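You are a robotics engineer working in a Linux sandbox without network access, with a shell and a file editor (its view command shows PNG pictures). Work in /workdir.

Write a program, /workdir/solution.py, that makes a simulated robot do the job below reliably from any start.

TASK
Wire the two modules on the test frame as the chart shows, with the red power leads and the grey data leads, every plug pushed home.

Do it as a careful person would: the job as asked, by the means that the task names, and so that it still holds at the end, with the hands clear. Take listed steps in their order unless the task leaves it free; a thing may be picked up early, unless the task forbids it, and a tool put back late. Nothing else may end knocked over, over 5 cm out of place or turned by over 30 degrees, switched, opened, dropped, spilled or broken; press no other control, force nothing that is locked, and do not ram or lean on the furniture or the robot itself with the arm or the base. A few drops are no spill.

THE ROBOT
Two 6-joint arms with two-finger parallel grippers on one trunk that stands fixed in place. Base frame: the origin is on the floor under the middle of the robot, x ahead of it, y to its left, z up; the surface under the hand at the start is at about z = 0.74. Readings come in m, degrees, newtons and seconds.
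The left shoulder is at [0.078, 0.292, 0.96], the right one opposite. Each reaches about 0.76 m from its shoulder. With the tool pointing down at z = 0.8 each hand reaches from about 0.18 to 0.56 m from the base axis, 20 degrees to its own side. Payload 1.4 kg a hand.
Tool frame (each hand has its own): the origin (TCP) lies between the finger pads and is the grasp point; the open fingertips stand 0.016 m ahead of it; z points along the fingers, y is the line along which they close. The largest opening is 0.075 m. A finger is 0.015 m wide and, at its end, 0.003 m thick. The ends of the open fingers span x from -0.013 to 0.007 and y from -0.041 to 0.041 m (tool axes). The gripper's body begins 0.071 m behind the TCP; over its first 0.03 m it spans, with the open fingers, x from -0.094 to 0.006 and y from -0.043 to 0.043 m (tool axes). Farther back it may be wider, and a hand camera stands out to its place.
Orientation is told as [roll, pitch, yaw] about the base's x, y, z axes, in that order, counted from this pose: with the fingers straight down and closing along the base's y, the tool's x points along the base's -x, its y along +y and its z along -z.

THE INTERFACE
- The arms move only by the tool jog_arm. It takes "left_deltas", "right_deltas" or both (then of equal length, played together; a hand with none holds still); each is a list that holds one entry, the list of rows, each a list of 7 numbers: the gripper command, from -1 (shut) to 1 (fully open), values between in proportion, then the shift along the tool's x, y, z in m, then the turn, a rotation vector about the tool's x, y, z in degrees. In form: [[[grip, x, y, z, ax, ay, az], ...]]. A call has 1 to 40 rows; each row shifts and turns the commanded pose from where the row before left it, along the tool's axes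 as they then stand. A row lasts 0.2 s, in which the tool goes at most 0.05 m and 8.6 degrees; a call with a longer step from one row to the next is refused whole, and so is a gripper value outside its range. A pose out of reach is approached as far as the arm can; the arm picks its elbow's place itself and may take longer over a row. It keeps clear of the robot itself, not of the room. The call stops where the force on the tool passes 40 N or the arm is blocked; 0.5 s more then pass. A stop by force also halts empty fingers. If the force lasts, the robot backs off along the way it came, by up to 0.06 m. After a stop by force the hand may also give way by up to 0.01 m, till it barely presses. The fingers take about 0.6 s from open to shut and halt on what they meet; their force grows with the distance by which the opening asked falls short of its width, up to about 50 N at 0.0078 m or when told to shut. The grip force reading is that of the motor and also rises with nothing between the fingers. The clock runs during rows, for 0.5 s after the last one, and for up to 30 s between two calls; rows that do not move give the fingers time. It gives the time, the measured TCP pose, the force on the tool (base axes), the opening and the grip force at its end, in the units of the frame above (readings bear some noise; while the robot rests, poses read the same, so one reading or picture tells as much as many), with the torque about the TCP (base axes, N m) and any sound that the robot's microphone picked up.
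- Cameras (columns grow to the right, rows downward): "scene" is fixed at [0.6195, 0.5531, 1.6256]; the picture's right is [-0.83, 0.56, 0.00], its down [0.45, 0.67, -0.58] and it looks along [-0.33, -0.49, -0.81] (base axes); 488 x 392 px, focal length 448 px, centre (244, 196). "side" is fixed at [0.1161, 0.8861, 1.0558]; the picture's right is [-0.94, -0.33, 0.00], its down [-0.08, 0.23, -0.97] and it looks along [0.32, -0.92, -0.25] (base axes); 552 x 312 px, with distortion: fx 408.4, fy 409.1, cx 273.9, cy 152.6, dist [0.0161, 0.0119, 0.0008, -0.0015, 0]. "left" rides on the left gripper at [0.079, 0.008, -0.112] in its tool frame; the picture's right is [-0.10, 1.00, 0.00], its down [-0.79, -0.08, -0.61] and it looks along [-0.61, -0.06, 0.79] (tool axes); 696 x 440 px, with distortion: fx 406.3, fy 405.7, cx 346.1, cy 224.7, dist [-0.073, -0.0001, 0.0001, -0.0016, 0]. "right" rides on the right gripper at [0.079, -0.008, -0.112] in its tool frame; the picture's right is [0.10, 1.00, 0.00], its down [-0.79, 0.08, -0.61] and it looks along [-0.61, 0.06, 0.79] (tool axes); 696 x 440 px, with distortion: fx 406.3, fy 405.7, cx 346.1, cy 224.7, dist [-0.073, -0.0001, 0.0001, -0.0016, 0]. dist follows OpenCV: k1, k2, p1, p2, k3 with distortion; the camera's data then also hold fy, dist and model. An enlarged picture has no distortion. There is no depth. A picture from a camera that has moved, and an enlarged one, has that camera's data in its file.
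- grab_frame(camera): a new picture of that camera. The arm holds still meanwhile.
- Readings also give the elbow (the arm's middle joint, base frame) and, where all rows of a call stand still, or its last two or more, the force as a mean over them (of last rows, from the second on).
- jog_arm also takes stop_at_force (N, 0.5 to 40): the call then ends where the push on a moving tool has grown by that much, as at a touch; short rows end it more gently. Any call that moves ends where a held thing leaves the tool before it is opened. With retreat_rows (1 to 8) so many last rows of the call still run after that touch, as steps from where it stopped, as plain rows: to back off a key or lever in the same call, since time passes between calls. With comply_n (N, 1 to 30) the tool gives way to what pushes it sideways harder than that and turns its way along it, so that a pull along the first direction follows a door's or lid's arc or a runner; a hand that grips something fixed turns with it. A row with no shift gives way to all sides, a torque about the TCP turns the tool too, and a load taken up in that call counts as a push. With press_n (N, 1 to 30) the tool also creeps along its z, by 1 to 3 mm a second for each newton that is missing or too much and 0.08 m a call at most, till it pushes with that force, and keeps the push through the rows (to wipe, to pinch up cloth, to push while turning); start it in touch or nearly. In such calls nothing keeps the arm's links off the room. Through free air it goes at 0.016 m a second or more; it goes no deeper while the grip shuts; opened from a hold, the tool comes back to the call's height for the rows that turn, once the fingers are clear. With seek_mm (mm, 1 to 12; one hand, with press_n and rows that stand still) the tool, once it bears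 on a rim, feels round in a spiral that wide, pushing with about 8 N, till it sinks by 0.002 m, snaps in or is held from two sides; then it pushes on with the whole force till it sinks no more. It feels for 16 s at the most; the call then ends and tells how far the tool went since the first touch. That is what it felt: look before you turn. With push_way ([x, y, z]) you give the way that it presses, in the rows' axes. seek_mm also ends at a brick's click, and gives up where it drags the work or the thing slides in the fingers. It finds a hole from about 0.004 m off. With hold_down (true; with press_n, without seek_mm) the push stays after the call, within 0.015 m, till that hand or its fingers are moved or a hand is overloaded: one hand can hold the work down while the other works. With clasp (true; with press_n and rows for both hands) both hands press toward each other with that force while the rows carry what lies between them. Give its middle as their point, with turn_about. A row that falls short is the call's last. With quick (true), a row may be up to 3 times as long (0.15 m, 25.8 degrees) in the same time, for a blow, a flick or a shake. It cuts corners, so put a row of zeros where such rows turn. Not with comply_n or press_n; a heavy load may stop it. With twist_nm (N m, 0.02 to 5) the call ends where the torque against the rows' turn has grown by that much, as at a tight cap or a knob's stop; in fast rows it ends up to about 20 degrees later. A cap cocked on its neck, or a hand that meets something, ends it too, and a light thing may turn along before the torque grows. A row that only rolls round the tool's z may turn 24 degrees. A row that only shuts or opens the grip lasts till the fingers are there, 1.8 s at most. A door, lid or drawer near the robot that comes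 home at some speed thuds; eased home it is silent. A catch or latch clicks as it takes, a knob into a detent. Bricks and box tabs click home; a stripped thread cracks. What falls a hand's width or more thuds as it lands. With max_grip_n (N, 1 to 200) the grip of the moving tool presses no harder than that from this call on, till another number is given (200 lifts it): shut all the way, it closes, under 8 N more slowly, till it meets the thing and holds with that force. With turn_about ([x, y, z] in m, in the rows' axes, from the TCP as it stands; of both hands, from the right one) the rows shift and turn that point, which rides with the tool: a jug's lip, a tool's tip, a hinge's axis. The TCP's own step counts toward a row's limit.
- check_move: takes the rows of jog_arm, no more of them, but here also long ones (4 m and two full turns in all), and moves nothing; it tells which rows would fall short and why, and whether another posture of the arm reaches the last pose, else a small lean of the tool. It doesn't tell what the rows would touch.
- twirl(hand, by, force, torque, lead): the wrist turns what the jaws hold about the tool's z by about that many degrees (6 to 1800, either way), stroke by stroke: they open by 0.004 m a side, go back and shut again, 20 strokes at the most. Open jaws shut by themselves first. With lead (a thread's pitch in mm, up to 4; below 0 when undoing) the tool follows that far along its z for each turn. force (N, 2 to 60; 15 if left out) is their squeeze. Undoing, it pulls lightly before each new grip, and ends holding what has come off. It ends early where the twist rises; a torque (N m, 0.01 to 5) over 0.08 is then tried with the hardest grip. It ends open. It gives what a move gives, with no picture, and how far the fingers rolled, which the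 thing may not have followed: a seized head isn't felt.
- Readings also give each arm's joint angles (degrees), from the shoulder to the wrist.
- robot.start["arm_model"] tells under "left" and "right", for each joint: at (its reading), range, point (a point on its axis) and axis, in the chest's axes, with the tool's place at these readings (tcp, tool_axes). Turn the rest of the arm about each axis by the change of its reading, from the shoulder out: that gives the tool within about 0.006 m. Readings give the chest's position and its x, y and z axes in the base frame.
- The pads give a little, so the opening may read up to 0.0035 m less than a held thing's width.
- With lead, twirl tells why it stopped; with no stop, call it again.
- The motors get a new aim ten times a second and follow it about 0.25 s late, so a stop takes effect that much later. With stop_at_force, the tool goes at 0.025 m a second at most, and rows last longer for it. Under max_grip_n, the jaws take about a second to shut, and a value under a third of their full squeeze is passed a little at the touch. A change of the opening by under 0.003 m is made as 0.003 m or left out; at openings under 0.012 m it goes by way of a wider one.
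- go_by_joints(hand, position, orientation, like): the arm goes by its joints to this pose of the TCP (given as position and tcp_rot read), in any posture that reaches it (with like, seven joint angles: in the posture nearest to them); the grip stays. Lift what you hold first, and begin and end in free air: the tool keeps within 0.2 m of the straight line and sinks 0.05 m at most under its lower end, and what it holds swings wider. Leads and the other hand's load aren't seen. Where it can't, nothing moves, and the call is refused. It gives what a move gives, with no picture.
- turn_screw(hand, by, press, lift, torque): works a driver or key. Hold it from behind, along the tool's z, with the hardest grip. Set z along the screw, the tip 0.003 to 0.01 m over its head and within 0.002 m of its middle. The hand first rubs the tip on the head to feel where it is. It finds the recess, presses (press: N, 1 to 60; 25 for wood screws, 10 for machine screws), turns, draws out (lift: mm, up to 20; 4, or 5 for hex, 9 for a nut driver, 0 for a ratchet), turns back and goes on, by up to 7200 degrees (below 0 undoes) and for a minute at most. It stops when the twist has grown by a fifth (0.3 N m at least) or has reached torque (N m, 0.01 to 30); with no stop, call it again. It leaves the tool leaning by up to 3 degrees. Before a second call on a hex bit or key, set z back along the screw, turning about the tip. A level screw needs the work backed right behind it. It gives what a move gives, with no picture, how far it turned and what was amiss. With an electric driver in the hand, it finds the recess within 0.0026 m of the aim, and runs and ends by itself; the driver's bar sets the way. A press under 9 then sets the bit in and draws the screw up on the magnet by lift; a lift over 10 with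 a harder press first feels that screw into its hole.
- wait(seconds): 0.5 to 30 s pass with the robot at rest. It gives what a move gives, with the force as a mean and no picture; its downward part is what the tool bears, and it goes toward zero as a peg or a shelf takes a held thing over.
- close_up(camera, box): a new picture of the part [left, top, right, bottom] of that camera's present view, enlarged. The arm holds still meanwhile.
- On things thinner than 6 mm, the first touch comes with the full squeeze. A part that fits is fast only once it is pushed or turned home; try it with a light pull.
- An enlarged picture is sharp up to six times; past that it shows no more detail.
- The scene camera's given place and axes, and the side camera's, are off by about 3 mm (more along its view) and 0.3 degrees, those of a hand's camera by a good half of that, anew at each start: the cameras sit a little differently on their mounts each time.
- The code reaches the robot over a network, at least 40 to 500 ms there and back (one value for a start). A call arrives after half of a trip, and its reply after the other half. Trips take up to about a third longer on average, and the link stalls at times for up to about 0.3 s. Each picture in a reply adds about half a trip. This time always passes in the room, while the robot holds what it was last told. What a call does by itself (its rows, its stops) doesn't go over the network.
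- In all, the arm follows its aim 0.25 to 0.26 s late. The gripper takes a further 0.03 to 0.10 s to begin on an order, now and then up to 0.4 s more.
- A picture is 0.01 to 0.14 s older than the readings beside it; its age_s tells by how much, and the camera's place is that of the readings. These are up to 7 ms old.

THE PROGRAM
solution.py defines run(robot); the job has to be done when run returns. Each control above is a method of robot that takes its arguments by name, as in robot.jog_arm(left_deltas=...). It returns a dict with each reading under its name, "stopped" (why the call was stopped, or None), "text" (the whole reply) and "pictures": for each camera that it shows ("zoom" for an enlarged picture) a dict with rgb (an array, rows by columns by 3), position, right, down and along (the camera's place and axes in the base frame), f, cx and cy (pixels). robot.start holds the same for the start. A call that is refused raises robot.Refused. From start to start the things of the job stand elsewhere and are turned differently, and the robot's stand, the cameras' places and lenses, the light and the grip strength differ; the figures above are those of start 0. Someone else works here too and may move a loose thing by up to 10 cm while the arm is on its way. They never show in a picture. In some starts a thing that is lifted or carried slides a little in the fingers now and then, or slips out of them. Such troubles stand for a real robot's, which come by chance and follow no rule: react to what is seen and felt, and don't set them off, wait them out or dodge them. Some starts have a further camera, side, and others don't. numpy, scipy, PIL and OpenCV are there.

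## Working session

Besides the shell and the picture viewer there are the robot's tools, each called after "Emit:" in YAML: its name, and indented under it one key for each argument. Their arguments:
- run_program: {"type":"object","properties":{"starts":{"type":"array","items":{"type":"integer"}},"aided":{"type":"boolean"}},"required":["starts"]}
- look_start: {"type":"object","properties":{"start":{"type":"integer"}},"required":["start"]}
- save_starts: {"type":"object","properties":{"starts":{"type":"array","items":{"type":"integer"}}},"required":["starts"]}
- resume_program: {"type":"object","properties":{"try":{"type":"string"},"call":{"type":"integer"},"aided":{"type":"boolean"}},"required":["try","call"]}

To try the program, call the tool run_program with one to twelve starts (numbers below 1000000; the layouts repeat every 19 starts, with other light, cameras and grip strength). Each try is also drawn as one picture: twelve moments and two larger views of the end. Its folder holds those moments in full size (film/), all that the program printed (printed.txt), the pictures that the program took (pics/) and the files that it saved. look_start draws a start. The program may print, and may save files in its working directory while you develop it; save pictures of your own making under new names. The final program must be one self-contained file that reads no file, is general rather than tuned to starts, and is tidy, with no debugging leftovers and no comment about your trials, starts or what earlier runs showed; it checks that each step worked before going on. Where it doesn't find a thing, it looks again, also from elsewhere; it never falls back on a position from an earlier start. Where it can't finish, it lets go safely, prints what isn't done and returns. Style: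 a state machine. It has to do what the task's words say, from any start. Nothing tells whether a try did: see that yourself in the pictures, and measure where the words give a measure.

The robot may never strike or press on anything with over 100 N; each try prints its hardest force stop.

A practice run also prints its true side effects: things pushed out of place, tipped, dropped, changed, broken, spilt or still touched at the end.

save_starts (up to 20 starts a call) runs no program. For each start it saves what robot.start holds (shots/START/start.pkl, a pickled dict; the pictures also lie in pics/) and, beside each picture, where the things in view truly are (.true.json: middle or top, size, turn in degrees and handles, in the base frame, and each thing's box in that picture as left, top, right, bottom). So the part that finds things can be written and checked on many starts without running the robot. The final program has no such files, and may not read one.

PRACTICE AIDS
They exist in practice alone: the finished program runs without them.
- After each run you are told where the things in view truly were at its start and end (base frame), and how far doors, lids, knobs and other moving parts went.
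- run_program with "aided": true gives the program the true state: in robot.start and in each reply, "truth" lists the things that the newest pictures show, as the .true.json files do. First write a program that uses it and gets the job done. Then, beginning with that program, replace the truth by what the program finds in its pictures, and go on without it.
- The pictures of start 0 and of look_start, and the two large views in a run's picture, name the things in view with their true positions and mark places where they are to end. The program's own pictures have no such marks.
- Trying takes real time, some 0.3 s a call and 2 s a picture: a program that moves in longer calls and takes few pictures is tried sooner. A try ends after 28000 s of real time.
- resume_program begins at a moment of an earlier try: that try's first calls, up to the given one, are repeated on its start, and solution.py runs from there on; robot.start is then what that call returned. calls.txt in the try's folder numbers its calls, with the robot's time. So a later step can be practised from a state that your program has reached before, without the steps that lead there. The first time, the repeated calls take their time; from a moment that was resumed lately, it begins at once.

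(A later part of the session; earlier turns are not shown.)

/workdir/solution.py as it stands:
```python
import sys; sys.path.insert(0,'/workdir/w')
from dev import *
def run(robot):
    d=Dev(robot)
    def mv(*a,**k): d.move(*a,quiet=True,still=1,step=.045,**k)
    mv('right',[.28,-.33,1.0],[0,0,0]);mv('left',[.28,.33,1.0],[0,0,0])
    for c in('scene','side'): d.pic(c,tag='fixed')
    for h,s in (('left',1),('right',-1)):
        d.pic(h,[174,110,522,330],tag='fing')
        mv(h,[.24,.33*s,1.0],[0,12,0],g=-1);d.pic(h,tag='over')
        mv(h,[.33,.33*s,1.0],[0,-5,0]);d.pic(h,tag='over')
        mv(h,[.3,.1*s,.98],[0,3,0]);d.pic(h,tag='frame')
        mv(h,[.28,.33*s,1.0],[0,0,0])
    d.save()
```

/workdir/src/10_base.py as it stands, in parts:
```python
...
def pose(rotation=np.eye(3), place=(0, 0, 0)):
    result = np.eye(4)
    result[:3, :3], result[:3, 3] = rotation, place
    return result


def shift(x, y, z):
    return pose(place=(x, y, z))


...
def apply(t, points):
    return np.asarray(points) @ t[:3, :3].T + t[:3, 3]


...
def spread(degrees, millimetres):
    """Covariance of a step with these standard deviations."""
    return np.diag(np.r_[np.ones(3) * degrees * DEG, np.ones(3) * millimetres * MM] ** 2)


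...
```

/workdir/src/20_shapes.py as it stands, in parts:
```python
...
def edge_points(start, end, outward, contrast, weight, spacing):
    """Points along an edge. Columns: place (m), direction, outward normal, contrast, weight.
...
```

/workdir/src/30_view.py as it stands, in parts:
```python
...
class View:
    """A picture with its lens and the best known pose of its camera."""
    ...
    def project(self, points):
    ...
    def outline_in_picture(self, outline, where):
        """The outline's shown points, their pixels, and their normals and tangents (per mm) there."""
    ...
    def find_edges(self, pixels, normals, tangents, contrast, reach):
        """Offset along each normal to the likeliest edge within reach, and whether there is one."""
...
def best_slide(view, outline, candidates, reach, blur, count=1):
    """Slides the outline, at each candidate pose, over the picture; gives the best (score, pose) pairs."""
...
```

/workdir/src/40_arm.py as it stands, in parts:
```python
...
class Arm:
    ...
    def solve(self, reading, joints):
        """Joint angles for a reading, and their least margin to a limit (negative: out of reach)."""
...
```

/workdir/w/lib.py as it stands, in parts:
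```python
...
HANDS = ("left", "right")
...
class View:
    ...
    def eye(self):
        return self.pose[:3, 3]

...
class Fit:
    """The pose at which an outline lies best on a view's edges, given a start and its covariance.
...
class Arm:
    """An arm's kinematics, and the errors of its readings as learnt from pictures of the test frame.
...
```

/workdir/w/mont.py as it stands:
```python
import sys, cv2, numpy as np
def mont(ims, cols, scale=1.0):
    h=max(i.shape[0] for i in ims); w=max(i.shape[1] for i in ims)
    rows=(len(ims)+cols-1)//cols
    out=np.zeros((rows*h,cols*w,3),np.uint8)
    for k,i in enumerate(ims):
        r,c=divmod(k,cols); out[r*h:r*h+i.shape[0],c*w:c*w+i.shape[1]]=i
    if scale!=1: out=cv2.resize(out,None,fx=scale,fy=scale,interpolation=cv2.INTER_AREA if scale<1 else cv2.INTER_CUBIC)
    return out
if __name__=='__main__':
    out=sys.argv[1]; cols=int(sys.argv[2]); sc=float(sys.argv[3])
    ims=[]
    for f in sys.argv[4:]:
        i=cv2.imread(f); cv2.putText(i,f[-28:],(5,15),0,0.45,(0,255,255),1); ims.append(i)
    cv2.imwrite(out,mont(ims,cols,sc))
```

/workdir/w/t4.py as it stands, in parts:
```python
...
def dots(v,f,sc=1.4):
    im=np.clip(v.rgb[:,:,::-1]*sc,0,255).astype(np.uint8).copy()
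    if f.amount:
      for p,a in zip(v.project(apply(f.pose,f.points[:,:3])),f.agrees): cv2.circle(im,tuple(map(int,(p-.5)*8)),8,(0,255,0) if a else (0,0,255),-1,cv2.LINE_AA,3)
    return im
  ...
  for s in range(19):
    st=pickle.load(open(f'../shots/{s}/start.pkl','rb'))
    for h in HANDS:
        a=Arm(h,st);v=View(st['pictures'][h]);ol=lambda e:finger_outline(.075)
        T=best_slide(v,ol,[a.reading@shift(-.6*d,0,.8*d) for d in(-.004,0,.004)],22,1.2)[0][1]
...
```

```bash
cd /workdir/w; cat > t5.py <<'E'
from t4 import *
import glob,lib
V=np.array([(-14,0,5.5),(-5,0,15.5),(-3,0,16),(4,0,16),(5.5,0.6,17),(5.5,2.6,17),(5,4.6,14),(5,10,-9),(5,11.5,-13),(5,17,-25)],float)
OUT=[(0,-1,0),(0,-1,0),(0,0,1),(0,1,0),(0,1,0)];N=[9,5,3,14,8]
def ol(V,op=.075):
    P=[]
    for side in(-1,1):
        for k in range(5):
            a,b=[(p+(0,op*500,0))*(1,side,1) for p in V[2*k:2*k+2]];P.append(edge_points(a,b,np.array(OUT[k])*(1,side,1),1,1,np.linalg.norm(b-a)/N[k]))
    return np.vstack(P)
D=[]
for f in sorted(glob.glob('../runs/005*/log.pkl')):
    s=int(f.split('start')[1].split('/')[0]);st=pickle.load(open(f'../shots/{s}/start.pkl','rb'))
    for e in pickle.load(open(f,'rb')):
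        if e['tag']=='fing':
            h=e['cam'];a=Arm(h,st);v=View(e['pic'],a.given_mount)
            T=best_slide(v,lambda e:ol(V),[shift(-.6*d,0,.8*d) for d in(-.004,0,.004)],45,2)[0][1];D.append([v,shift(*T[:3,3])])
for it in range(8):
    H=np.eye(30)*2;b=np.zeros(30);P0=ol(V)
    dP=np.array([(ol(V+np.eye(30)[k].reshape(10,3)*.01)[:,:3]-P0[:,:3])*100 for k in range(30)])
    for d in D:
        v=d[0];f=Fit(v,lambda e:P0,d[1],spread(.15,3),(8,5,4) if it<3 else (3,),np.eye(4));d[1]=f.pose
        pts,px,n,tg=v.outline_in_picture(P0,f.pose)
        if len(pts)<len(P0): continue
        off,fo=v.find_edges(px,n,tg,pts[:,9],6 if it<4 else 3);w=fo/(1+(off/2)**2)
        J=np.stack([((v.project(apply(f.pose,P0[:,:3]+q*.01))-px)*n).sum(1)*100 for q in dP],1);H+=J.T@(J*w[:,None]);b+=J.T@(w*off)
    V+=np.linalg.solve(H,b).reshape(10,3)
print(V.round(1).tolist())
ims=[];R=[]
for v,T in D:
    f=Fit(v,lambda e:ol(V),T,spread(.15,3),(4,3),np.eye(4));print(f.pose[:3,3]*1e3,round(f.support,2),end='; ');ims.append(dots(v,f))
print()
for s in range(19):
    st=pickle.load(open(f'../shots/{s}/start.pkl','rb'))
    for h in HANDS:
        a=Arm(h,st);v=View(st['pictures'][h],a.given_mount);o=lambda e:ol(V)
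        T=best_slide(v,o,[shift(-.6*d,0,.8*d) for d in(-.004,0,.004)],22,1.2)[0][1]
        f=Fit(v,o,shift(*T[:3,3]),spread(.15,3),(5,3,2.5),np.eye(4))
        if f.support>.65:R.append(f.pose[:3,3]*1e3)
print(len(R),np.mean(R,0),np.std(R,0))
L=pickle.load(open('../runs/005_start14/log.pkl','rb'))
cv2.imwrite('b.png',mont(ims[:2]+[e['pic']['rgb'][:,:,::-1] for e in L if e['tag'] in('over','frame')],2,.9))
E
python3 t5.py
```

```text
[[-14.0, 0.0, 5.5], [-5.0, 0.0, 15.5], [-3.0, 0.0, 16.0], [4.0, 0.0, 16.0], [5.5, 0.6, 17.0], [5.5, 2.6, 17.0], [5.0, 4.6, 14.0], [5.0, 10.0, -9.0], [5.0, 11.5, -13.0], [5.0, 17.0, -25.0]]
[-4.2  2.7  2. ] 0.48; [-1.9  0.4 -0.6] 0.58; [-0.3  1.7 -2.7] 0.61; [-4.4  3.5  2.2] 0.31; [ 1.5  1.7 -2.9] 0.63; [-3.   4.2  2. ] 0.38; [-3.  -0.6 -3.8] 0.54; [-1.2  1.5  0.9] 0.54; [-0.7  0.1 -1.1] 0.61; [-4.2 -1.8 -4.1] 0.57; [-1.6 -1.5 -2.6] 0.56; [-0.6  1.4 -5.9] 0.61; [-1.7  0.3 -0.4] 0.56; [-5.6 -1.2  0.7] 0.58; [-3.4 -0.9  0.3] 0.75; [-2.1 -1.1 -0. ] 0.56; 
27 [-2.1  0.  -1.2] [2.3 1.7 1.7]
```

View /workdir/w/b.png

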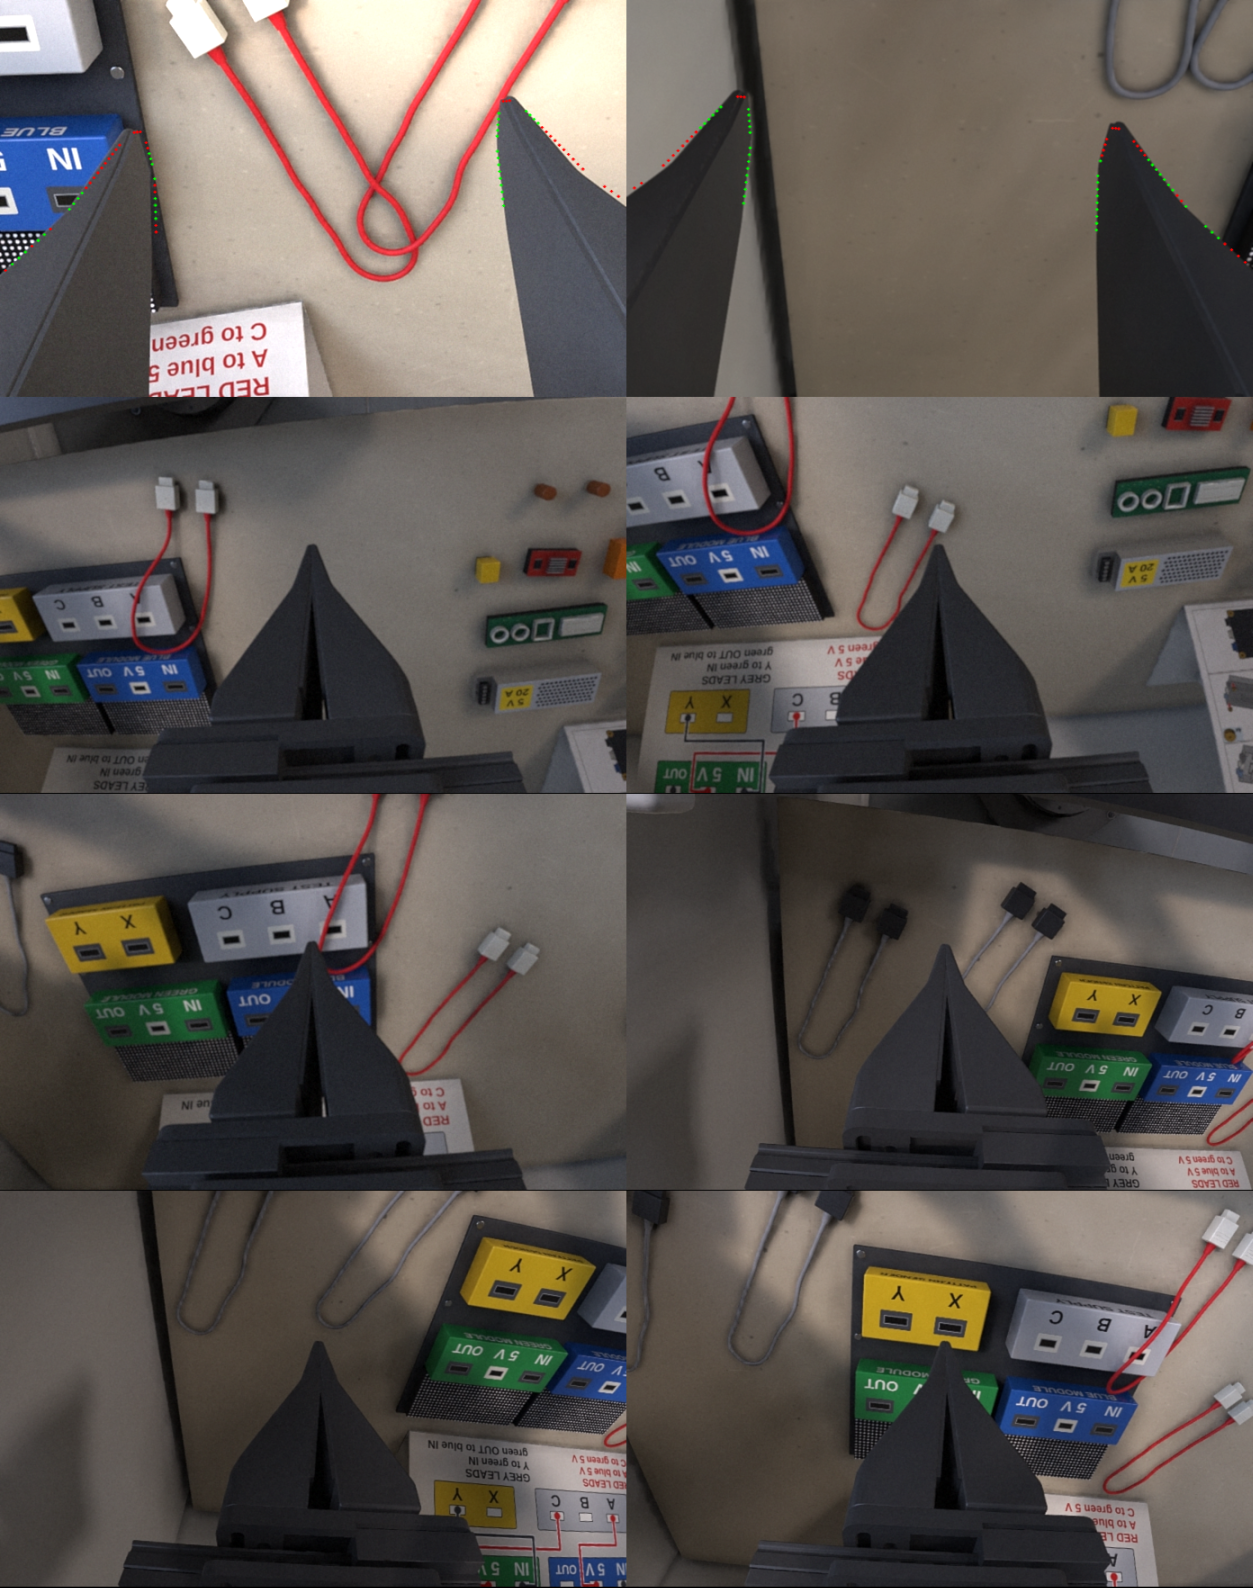

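```bash
cd /workdir && ls . w src runs && cat w/build.sh && cat src/10_base.py src/20_shapes.py
```

```text
.:
pics
runs
shots
solution.py
src
start0
w

runs:
002_start0
003_start0
003_start4
003_start9
004_start0
005_start1
005_start13
005_start14
005_start15
005_start16
005_start3
005_start5
005_start7

src:
10_base.py
20_shapes.py
30_view.py
40_arm.py

w:
__pycache__
a.png
b.png
ba.py
ba2.py
build.sh
cal.py
cal2.py
dev.py
fr.py
geo.py
kin.py
lib.py
mont.py
obs.pkl
obs2.pkl
pl.py
t1.py
t2.py
t3.py
t4.py
t5.py
#!/bin/bash
# build.sh [experiment.py] : concatenates the sources (plus an experiment) into solution.py
cd /workdir; cat src/[0-9]*.py > w/lib.py; cat w/lib.py $@ > solution.py; python3 -m pyflakes solution.py 2>/dev/null; python3 -c "import ast;ast.parse(open('/workdir/solution.py').read())"
import itertools

import cv2
import numpy as np
from scipy.spatial.transform import Rotation

MM = 1e-3
DEG = np.pi / 180
X, Y, Z = np.eye(3)
TABLE_Z = 0.74
HANDS = ("left", "right")
SIDE = {"left": 1, "right": -1}


# ---------------------------------------------------------------- poses (4 x 4 matrices)

def skew(v):
    return np.array([[0, -v[2], v[1]], [v[2], 0, -v[0]], [-v[1], v[0], 0]])


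def turn(vector):
    """Rotation matrix of a rotation vector."""
    angle = np.linalg.norm(vector)
    if angle < 1e-12:
        return np.eye(3)
    k = skew(vector / angle)
    return np.eye(3) + np.sin(angle) * k + (1 - np.cos(angle)) * k @ k


def pose(rotation=np.eye(3), place=(0, 0, 0)):
    result = np.eye(4)
    result[:3, :3], result[:3, 3] = rotation, place
    return result


def shift(x, y, z):
    return pose(place=(x, y, z))


def inverse(t):
    return pose(t[:3, :3].T, -t[:3, :3].T @ t[:3, 3])


def apply(t, points):
    return np.asarray(points) @ t[:3, :3].T + t[:3, 3]


def from_step(step):
    """Pose of a step: a rotation vector, then a shift."""
    return pose(turn(step[:3]), step[3:])


def step_between(a, b):
    """The step from pose a to pose b, in a's axes."""
    t = inverse(a) @ b
    return np.r_[Rotation.from_matrix(t[:3, :3]).as_rotvec(), t[:3, 3]]


def gap(a, b):
    """Distance and angle between two poses."""
    step = step_between(a, b)
    return np.linalg.norm(step[3:]), np.linalg.norm(step[:3])


def adjoint(t):
    """Carries small steps from the axes of t to those that t is given in."""
    r = t[:3, :3]
    return np.block([[r, np.zeros((3, 3))], [skew(t[:3, 3]) @ r, r]])


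def between(a, b, part):
    return a @ from_step(step_between(a, b) * part)


def spread(degrees, millimetres):
    """Covariance of a step with these standard deviations."""
    return np.diag(np.r_[np.ones(3) * degrees * DEG, np.ones(3) * millimetres * MM] ** 2)


def unit(vectors):
    return vectors / (np.linalg.norm(vectors, axis=-1, keepdims=True) + 1e-12)


def tool_axes(roll, pitch, yaw):
    return Rotation.from_euler("xyz", [roll, pitch, yaw], degrees=True).as_matrix() @ np.diag([-1.0, 1, -1])


# ---------------------------------------------------------------- the things' shapes (mm)

# The test frame's axes: origin on the table under the middle of the near row of sockets,
# x towards the modules, y to the left.
BOXES = {  # x from, x to, y from, y to, top
    "supply": (-40, 22, -5, 155, 40),
    "sender": (-40, 22, -152.5, -37.5, 34),
    "blue": (60, 122, 7, 157, 36),
    "green": (60, 122, -157, -7, 36),
}
PLATE = (-57, 205, -168, 168, 6)
PANELS = (122, 198, -157, 157, 20)
SOCKETS = {  # kind, place
    "A": ("power", (0, 123, 40)),
    "B": ("power", (0, 75, 40)),
    "C": ("power", (0, 27, 40)),
    "X": ("data", (0, -69, 34)),
    "Y": ("data", (0, -121, 34)),
    "blue IN": ("data", (100, 130, 36)),
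    "blue 5 V": ("power", (100, 82, 36)),
    "blue OUT": ("data", (100, 34, 36)),
    "green IN": ("data", (100, -34, 36)),
    "green 5 V": ("power", (100, -82, 36)),
    "green OUT": ("data", (100, -130, 36)),
}
# A plug's axes: origin in the middle of its body, y across its width, z along its nose.
BODY = {"power": np.array([6.5, 10, 12]), "data": np.array([6.5, 13, 12])}  # half sizes
NOSE = {"power": np.array([3.3, 7, 4]), "data": np.array([2.9, 10, 4])}
NOSE_MIDDLE = np.array([0, 0, 16])
BODY_ROUNDING = 1.4


def edge_points(start, end, outward, contrast, weight, spacing):
    """Points along an edge. Columns: place (m), direction, outward normal, contrast, weight.

    The contrast is 1 where the outer side is brighter, -1 where it is darker, 0 if unknown.
    """
    start, end = np.array(start, float), np.array(end, float)
    count = max(2, round(np.linalg.norm(end - start) / spacing))
    places = start + np.outer((np.arange(count) + 0.5) / count, end - start)
    return np.c_[places * MM, np.tile([*unit(end - start), *outward, contrast, weight], (count, 1))]


def rectangle_points(x0, x1, y0, y1, z, contrast, weight, corner, spacing):
    sides = [((x0, y0 + corner), (x0, y1 - corner), -X), ((x1, y0 + corner), (x1, y1 - corner), X),
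             ((x0 + corner, y0), (x1 - corner, y0), -Y), ((x0 + corner, y1), (x1 - corner, y1), Y)]
    return np.vstack([edge_points((*a, z), (*b, z), out, contrast, weight, spacing) for a, b, out in sides])


def frame_outline():
    parts = []
    for kind, (x, y, z) in SOCKETS.values():
        if kind == "power":
            parts.append(rectangle_points(x - 9.05, x + 9.05, y - 12.05, y + 12.05, z, -1, 1, 2, 4))
            parts.append(rectangle_points(x - 3.7, x + 3.7, y - 7.6, y + 7.6, z, 1, 0.3, 1, 4))
        else:
            parts.append(rectangle_points(x - 9, x + 9, y - 15, y + 15, z, 1 if x == 0 else 0, 1, 2, 4))
            parts.append(rectangle_points(x - 3.2, x + 3.2, y - 10.3, y + 10.3, z, 1, 0.3, 1, 4))
    for x0, x1, y0, y1, z in BOXES.values():
        parts.append(rectangle_points(x0, x1 - 0.6, y0 + 0.3, y1 - 0.3, z, 0, 0.15, 4, 9))
    plate = rectangle_points(*PLATE, 1, 0.15, 4, 9)
    return np.vstack(parts + [plate[plate[:, 0] < 0.1]])


FRAME_OUTLINE = frame_outline()


def finger_outline(opening):
    """Edges of both finger tips as the hand's camera sees them, in the tool's axes."""
    corners = [((-14, 0, 5.5), (-5, 0, 15.5), (0, -1, 0)), ((-3, 0, 16), (4, 0, 16), (0, -1, 0)),
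               ((5, 0.6, 16), (5, 2.6, 16), (0, 0, 1)), ((5, 4.0, 14), (5, 10, -9), (0, 1, 0)),
               ((5, 11.5, -13), (5, 17, -25), (0, 1, 0))]
    parts = []
    for side in (-1, 1):
        for a, b, outward in corners:
            ends = [(np.array(p) + (0, opening / 2 / MM, 0)) * (1, side, 1) for p in (a, b)]
            parts.append(edge_points(*ends, np.array(outward) * (1, side, 1), 1, 1, 1.5))
    return np.vstack(parts)


def hits_box(eye, points, low, high):
    """For each point, whether the line of sight through it crosses the box."""
    sight = points - eye
    sight[np.abs(sight) < 1e-9] = 1e-9
    a, b = (low - eye) / sight, (high - eye) / sight
    return np.minimum(a, b).max(-1) < np.maximum(a, b).min(-1)


def box_edges(middle, half, rounding, spacing):
    """Points on a rounded box's twelve edges, with their directions and their two faces' normals."""
    rows, inner = [], half - rounding
    for axis, u, v in itertools.product(range(3), (-1, 1), (-1, 1)):
        along, first, second = np.eye(3)[axis], u * np.eye(3)[axis - 1], v * np.eye(3)[axis - 2]
        count = max(2, round(2 * inner[axis] / spacing))
        for s in ((np.arange(count) + 0.5) / count * 2 - 1) * (inner[axis] - 0.4):
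            rows.append([middle + s * along + (first + second) * inner, along, first, second])
    return np.array(rows)


PLUG_EDGES = {kind: (box_edges(np.zeros(3), BODY[kind], BODY_ROUNDING, 1.3),
                     box_edges(NOSE_MIDDLE, NOSE[kind], 0.6, 1.3)) for kind in BODY}


def plug_outline(kind, eye, contrast):
    """The plug's silhouette as seen from a point given in its own axes."""
    eye = eye / MM
    solids = [(np.zeros(3), BODY[kind], BODY_ROUNDING), (NOSE_MIDDLE, NOSE[kind], 0.6)]
    parts = []
    for i, edges in enumerate(PLUG_EDGES[kind]):
        places, along, first, second = edges.transpose(1, 0, 2)
        outward = unit(np.cross(places - eye, along))
        outward *= np.sign((outward * (first + second)).sum(1))[:, None]
        seen = ((outward * first).sum(1) >= 0) & ((outward * second).sum(1) >= 0)
        places = places + outward * solids[i][2]
        middle, half, _ = solids[1 - i]
        seen &= ~hits_box(eye, places, middle - half - 0.3, middle + half + 0.3)
        seen &= ~hits_box(eye, places, np.array([-4, -4.5, -22]), np.array([4, 4.5, -12]))
        parts.append(np.c_[places * MM, along, outward, np.tile([contrast, 1], (len(places), 1))][seen])
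    return np.vstack(parts)
```

```bash
cd /workdir && cat src/30_view.py src/40_arm.py
```

```text
# ---------------------------------------------------------------- pictures and edge fitting

def given_camera_pose(picture):
    u, _, vt = np.linalg.svd(np.array([picture["right"], picture["down"], picture["along"]], float).T)
    return pose(u @ vt, picture["position"])


def sample(image, pixels):
    """Interpolates an image at an array of pixel places."""
    grid = (pixels - 0.5).astype(np.float32).reshape(len(pixels), -1, 2)
    values = cv2.remap(image, grid[..., 0], grid[..., 1], cv2.INTER_LINEAR, borderMode=cv2.BORDER_REPLICATE)
    return values.reshape(pixels.shape[:-1] + image.shape[2:])


class View:
    """A picture with its lens and the best known pose of its camera."""

    def __init__(self, picture, camera_pose=None):
        self.rgb = np.asarray(picture["rgb"], np.float32)
        self.height, self.width = self.rgb.shape[:2]
        self.pose = given_camera_pose(picture) if camera_pose is None else camera_pose
        self.focal = np.array([picture["f"], picture.get("fy", picture["f"])], float)
        self.centre = np.array([picture["cx"], picture["cy"]], float)
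        self.distortion = np.array(picture.get("dist", np.zeros(5)), float)
        self.blocked = np.zeros((self.height, self.width), np.float32)

    @property
    def eye(self):
        return self.pose[:3, 3]

    def depth(self, points):
        return (np.asarray(points) - self.eye) @ self.pose[:3, 2]

    def project(self, points):
        local = (np.asarray(points) - self.eye) @ self.pose[:3, :3]
        flat = local[..., :2] / np.maximum(local[..., 2:], 1e-3)
        if self.distortion.any():
            k1, k2, p1, p2, k3 = self.distortion
            x, y = flat[..., 0], flat[..., 1]
            r = np.minimum(x * x + y * y, 2.0)
            gain = 1 + r * (k1 + r * (k2 + r * k3))
            flat = np.stack([x * gain + 2 * p1 * x * y + p2 * (r + 2 * x * x),
                             y * gain + 2 * p2 * x * y + p1 * (r + 2 * y * y)], -1)
        return flat * self.focal + self.centre

    def rays(self, pixels):
        lens = np.array([[self.focal[0], 0, self.centre[0]], [0, self.focal[1], self.centre[1]], [0, 0, 1]])
        flat = cv2.undistortPoints(np.array(pixels, float).reshape(-1, 1, 2), lens, self.distortion)[:, 0]
        return unit(np.c_[flat, np.ones(len(flat))] @ self.pose[:3, :3].T)

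    def shows(self, points, margin=2):
        """Which points lie in the picture and clear of what is known to block it."""
        pixels = self.project(points)
        inside = (pixels > margin).all(-1) & (pixels < (self.width - margin, self.height - margin)).all(-1)
        return inside & (self.depth(points) > 0.03) & (sample(self.blocked, pixels) < 0.5)

    def block(self, points, margin=0):
        """Marks the convex hull of these points as not to be looked at."""
        hull = cv2.convexHull(np.clip(self.project(points), -9000, 9000).astype(np.int32))
        cv2.fillConvexPoly(self.blocked, hull, 1.0)
        if margin:
            cv2.polylines(self.blocked, [hull], True, 1.0, int(2 * margin))

    def outline_in_picture(self, outline, where):
        """The outline's shown points, their pixels, and their normals and tangents (per mm) there."""
        outline = outline[self.shows(apply(where, outline[:, :3]))]
        pixels = self.project(apply(where, outline[:, :3]))
        tangents = self.project(apply(where, outline[:, :3] + outline[:, 3:6] * MM)) - pixels
        outward = self.project(apply(where, outline[:, :3] + outline[:, 6:9] * MM)) - pixels
        normals = unit(tangents[:, ::-1] * (-1, 1))
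        return outline, pixels, normals * np.sign((normals * outward).sum(1))[:, None], tangents

    def find_edges(self, pixels, normals, tangents, contrast, reach):
        """Offset along each normal to the likeliest edge within reach, and whether there is one."""
        offsets = np.arange(-reach - 1.5, reach + 1.51, 0.5)
        sideways = np.linspace(-0.8, 0.8, 7)
        grid = (pixels[:, None, None] + offsets[:, None, None] * normals[:, None, None]
                + sideways[:, None] * tangents[:, None, None])
        profile = sample(self.rgb, grid).mean(2)
        profile = (profile[:, :-2] + profile[:, 1:-1] + profile[:, 2:]) / 3
        slope, offsets = profile[:, 4:] - profile[:, :-4], offsets[3:-3]
        strength = np.linalg.norm(slope, axis=2) * (contrast[:, None] * slope.sum(2) >= 0)
        peak = (strength[:, 1:-1] >= strength[:, :-2]) & (strength[:, 1:-1] > strength[:, 2:])
        score = peak * np.sqrt(strength[:, 1:-1]) * np.exp(-(offsets[1:-1] / reach) ** 2)
        rows, best = np.arange(len(pixels)), score.argmax(1) + 1
        before, top, after = (strength[rows, best + k] for k in (-1, 0, 1))
        fine = 0.25 * (before - after) / np.minimum(before - 2 * top + after, -1e-6)
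        found = (score.max(1) > 0) & (top > 2.5 + 0.03 * profile[rows, best + 2].mean(1))
        return offsets[best] + np.clip(fine, -0.5, 0.5), found


class Fit:
    """The pose at which an outline lies best on a view's edges, given a start and its covariance.

    outline(eye) gives the edge points for an eye in the thing's axes. information and pull
    describe what the picture alone says about a step from that pose; support is the share
    of the shown edge that was found, and amount its weight.
    """

    def __init__(self, view, outline, start, covariance, reaches, expected=None, noise=1.0):
        expected = start if expected is None else expected
        prior = np.linalg.inv(covariance)
        self.pose, self.information, self.pull = start, np.zeros((6, 6)), np.zeros(6)
        self.support = self.amount = 0.0
        for reach in reaches:
            points = outline(apply(inverse(self.pose), view.eye))
            if view.shows(apply(self.pose, points[:, :3])).sum() < 8:
                self.support = self.amount = 0.0
                return
            points, pixels, normals, tangents = view.outline_in_picture(points, self.pose)
            offsets, found = view.find_edges(pixels, normals, tangents, points[:, 9], reach)
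            targets = pixels + offsets[:, None] * normals
            places, width = points[:, :3], max(0.7, reach / 3)
            for _ in range(3):
                pixels = view.project(apply(self.pose, places))
                errors = ((targets - pixels) * normals).sum(1)
                slopes = np.stack([((view.project(apply(self.pose, places + 1e-5 * axis)) - pixels)
                                    * normals).sum(1) / 1e-5 for axis in np.eye(3)], 1)
                jacobian = np.c_[np.cross(places, slopes), slopes]
                weights = found * points[:, 10] / (1 + (errors / width) ** 2) ** 2 / noise ** 2
                self.information = jacobian.T @ (jacobian * weights[:, None])
                self.pull = jacobian.T @ (weights * errors)
                step = np.linalg.solve(self.information + prior,
                                       self.pull + prior @ step_between(self.pose, expected))
                self.pose = self.pose @ from_step(step)
                self.pull = self.pull - self.information @ step
            self.points, self.agrees = points, found & (np.abs(errors) < 1.3 * width)
            self.amount = (self.agrees * points[:, 10]).sum()
            self.support = self.amount / points[:, 10].sum()
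        self.covariance = np.linalg.inv(self.information + prior)


def best_slide(view, outline, candidates, reach, blur, count=1):
    """Slides the outline, at each candidate pose, over the picture; gives the best (score, pose) pairs."""
    level = cv2.GaussianBlur(np.log(view.rgb.mean(2) + 12), (0, 0), blur)
    slope = np.dstack([cv2.Sobel(level, -1, 1, 0), cv2.Sobel(level, -1, 0, 1)]) * blur / 3.2
    margin = int(reach) + 2
    slope = np.pad(slope * (1 - view.blocked[..., None]), ((margin, margin), (margin, margin), (0, 0)))
    stride = max(1, int(blur * 1.3))
    line = np.arange(-(int(reach) // stride), int(reach) // stride + 1) * stride
    slides = np.stack(np.meshgrid(line, line), -1).reshape(-1, 2)
    results = []
    for where in candidates:
        points = outline(apply(inverse(where), view.eye))
        points = points[points[:, 10] > 0.2]
        if view.shows(apply(where, points[:, :3])).sum() < 8:
            continue
        points, pixels, normals, _ = view.outline_in_picture(points, where)
        thin = slice(None, None, 1 + len(points) // 200)
        points, pixels, normals = points[thin], pixels[thin], normals[thin].astype(np.float32)
        at = pixels.astype(int) + margin + slides[:, None]
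        across = (slope[at[..., 1], at[..., 0]] * normals).sum(2)
        across = np.where(points[:, 9] == 0, np.abs(across) / 2, across * points[:, 9])
        scores = np.clip(across, -0.3, 0.3).mean(1)
        best = scores.argmax()
        swing = turn(np.cross(*view.rays([pixels.mean(0), pixels.mean(0) + slides[best]])))
        results.append((scores[best], pose(swing, view.eye - swing @ view.eye) @ where))
    return sorted(results, key=lambda result: -result[0])[:count]


# ---------------------------------------------------------------- the arms

def box_corners(x0, x1, y0, y1, z0, z1):
    return np.array(list(itertools.product((x0, x1), (y0, y1), (z0, z1))), float) * MM


def gripper_hulls(opening):
    """Convex parts of the fingers and the palm, in the tool's axes."""
    levels = [(16, -5, 5, 3.5), (-10, -26, 6, 10.5), (-45, -55, 7, 27), (-72, -94, 7, 42)]
    hulls = [box_corners(-94, 8, -85, 85, -95, -68)]
    for side, pair in itertools.product((-1, 1), zip(levels, levels[1:])):
        hulls.append(np.array([(x * MM, side * (opening / 2 + out * MM), z * MM) for z, back, front, thick in pair
                               for x in (back, front) for out in (0, thick)]))
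    return hulls


class Arm:
    """An arm's kinematics, and the errors of its readings as learnt from pictures of the test frame.

    The errors are: joint offsets (6), sag of the joints under the hand's weight (6), a step
    of the arm's base (6) and a step of the hand (6).
    """

    JOINTS = [0, 1, 3, 4, 5, 6]
    ERROR_SPREAD = np.r_[np.array([2, 2, 2, 4, 3, 3]) * DEG, np.array([0.01, 3, 3, 12, 3, 3]) * DEG,
                         np.full(3, 0.7 * DEG), np.full(3, 12 * MM), np.full(3, 0.25 * DEG), np.full(3, 4 * MM)]
    UNEXPLAINED = spread(0.12, 0.35)

    def __init__(self, hand, start):
        model = start["arm_model"][hand]
        chest = pose(np.array(start["chest axes"], float).T, start["chest position"])
        self.hand, self.grip = hand, 1.0
        self.rest = np.array(model["at"])[self.JOINTS] * DEG
        self.limits = np.array(model["range"])[self.JOINTS] * DEG
        self.pivots = apply(chest, np.array(model["point"])[self.JOINTS])
        self.axes = unit(np.array(model["axis"], float)[self.JOINTS]) @ chest[:3, :3].T
        self.update(start)
        self.rest_pose = self.reading
        self.given_mount = inverse(self.reading) @ given_camera_pose(start["pictures"][hand])
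        self.mount = self.given_mount
        self.errors, self.covariance = np.zeros(24), np.diag(self.ERROR_SPREAD ** 2)
        self.sightings = []

    def update(self, reply):
        name = self.hand
        self.reading = pose(tool_axes(*reply[name + "_tcp_rot"]), reply[name + "_position"])
        self.joints = np.array(reply[name + "_joint angles"])[self.JOINTS] * DEG
        self.opening = reply[name + "_opening"]
        self.force = np.array(reply[name + "_ft_force"])

    def chain(self, joints):
        """The tool's pose as it would read at these joint angles, and the joints' pivots and axes."""
        rotation, offset, pivots, axes = np.eye(3), np.zeros(3), [], []
        for pivot, axis, angle in zip(self.pivots, self.axes, joints - self.rest):
            pivots.append(rotation @ pivot + offset)
            axes.append(rotation @ axis)
            swing = turn(axes[-1] * angle)
            rotation, offset = swing @ rotation, swing @ (offset - pivots[-1]) + pivots[-1]
        return pose(rotation, offset) @ self.rest_pose, np.array(pivots), np.array(axes)

    def camera_at(self, joints, reading):
        """The camera's true pose at a reading, and how a step of it (base axes) depends on the errors."""
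        plain, pivots, axes = self.chain(joints)
        weights = [(apply(plain, (-0.045, 0, -0.11)), 1.0, 6), (pivots[3], 0.7, 3), (pivots[2], 0.8, 2)]
        torques = sum(mass * (np.cross(at - pivots, -Z) * axes).sum(1) * (np.arange(6) < carriers)
                      for at, mass, carriers in weights)
        torques[1:3] -= (0.6, 0.35)
        bent, pivots, axes = self.chain(joints + self.errors[:6] + self.errors[6:12] * torques)
        hand = from_step(self.errors[12:18]) @ bent @ inverse(plain) @ reading @ from_step(self.errors[18:])
        by_joint = np.c_[axes, np.cross(pivots, axes)].T
        return hand @ self.given_mount, np.hstack([by_joint, by_joint * torques, np.eye(6), adjoint(hand)])

    def tool_at(self, joints, reading):
        return self.camera_at(joints, reading)[0] @ inverse(self.mount)

    @property
    def tool(self):
        return self.tool_at(self.joints, self.reading)

    @property
    def camera(self):
        return self.camera_at(self.joints, self.reading)[0]

    def doubt(self, thing):
        """Covariance of a fixed thing's pose, in its own axes, as this arm's camera would see it."""
        camera, jacobian = self.camera_at(self.joints, self.reading)
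        jacobian, own = adjoint(inverse(thing)) @ jacobian, adjoint(inverse(thing) @ camera)
        return jacobian @ self.covariance @ jacobian.T + 4 * own @ self.UNEXPLAINED @ own.T

    def learn(self, view, fit, frame):
        """Refits the errors with one more sighting of the test frame."""
        seen = inverse(view.pose) @ fit.pose
        own = adjoint(inverse(seen))
        soften = np.linalg.inv(np.eye(6) + fit.information @ own @ self.UNEXPLAINED @ own.T)
        self.sightings.append((self.joints, self.reading, seen, soften @ fit.information, soften @ fit.pull))
        for _ in range(3 if len(self.sightings) < 6 else 1):
            information, pull = np.diag(self.ERROR_SPREAD ** -2), -self.errors / self.ERROR_SPREAD ** 2
            for joints, reading, seen, weight, offset in self.sightings:
                camera, jacobian = self.camera_at(joints, reading)
                jacobian = adjoint(inverse(frame)) @ jacobian
                information += jacobian.T @ weight @ jacobian
                pull += jacobian.T @ (weight @ step_between(camera @ seen, frame) - offset)
            self.covariance = np.linalg.inv(information)
            self.errors = self.errors + self.covariance @ pull

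    def solve(self, reading, joints):
        """Joint angles for a reading, and their least margin to a limit (negative: out of reach)."""
        for _ in range(30):
            now, pivots, axes = self.chain(joints)
            step = step_between(now, reading)
            error = np.r_[0.2 * now[:3, :3] @ step[:3], now[:3, :3] @ step[3:]]
            if np.linalg.norm(error) < 2e-4:
                return joints, np.minimum(joints - self.limits[:, 0], self.limits[:, 1] - joints).min()
            jacobian = np.c_[0.2 * axes, np.cross(axes, now[:3, 3] - pivots)].T
            change = np.linalg.solve(jacobian.T @ jacobian + 2e-5 * np.eye(6), jacobian.T @ error)
            joints = joints + change * min(1, 0.4 / np.abs(change).max())
        return joints, -1.0

    def aim(self, tool, joints=None):
        """The reading, joint angles and joint margin at which the tool truly has this pose."""
        joints, reading = self.rest if joints is None else joints, tool
        for _ in range(3):
            reading = reading @ inverse(self.tool_at(joints, reading)) @ tool
            joints, margin = self.solve(reading, joints)
        return reading, joints, margin
```

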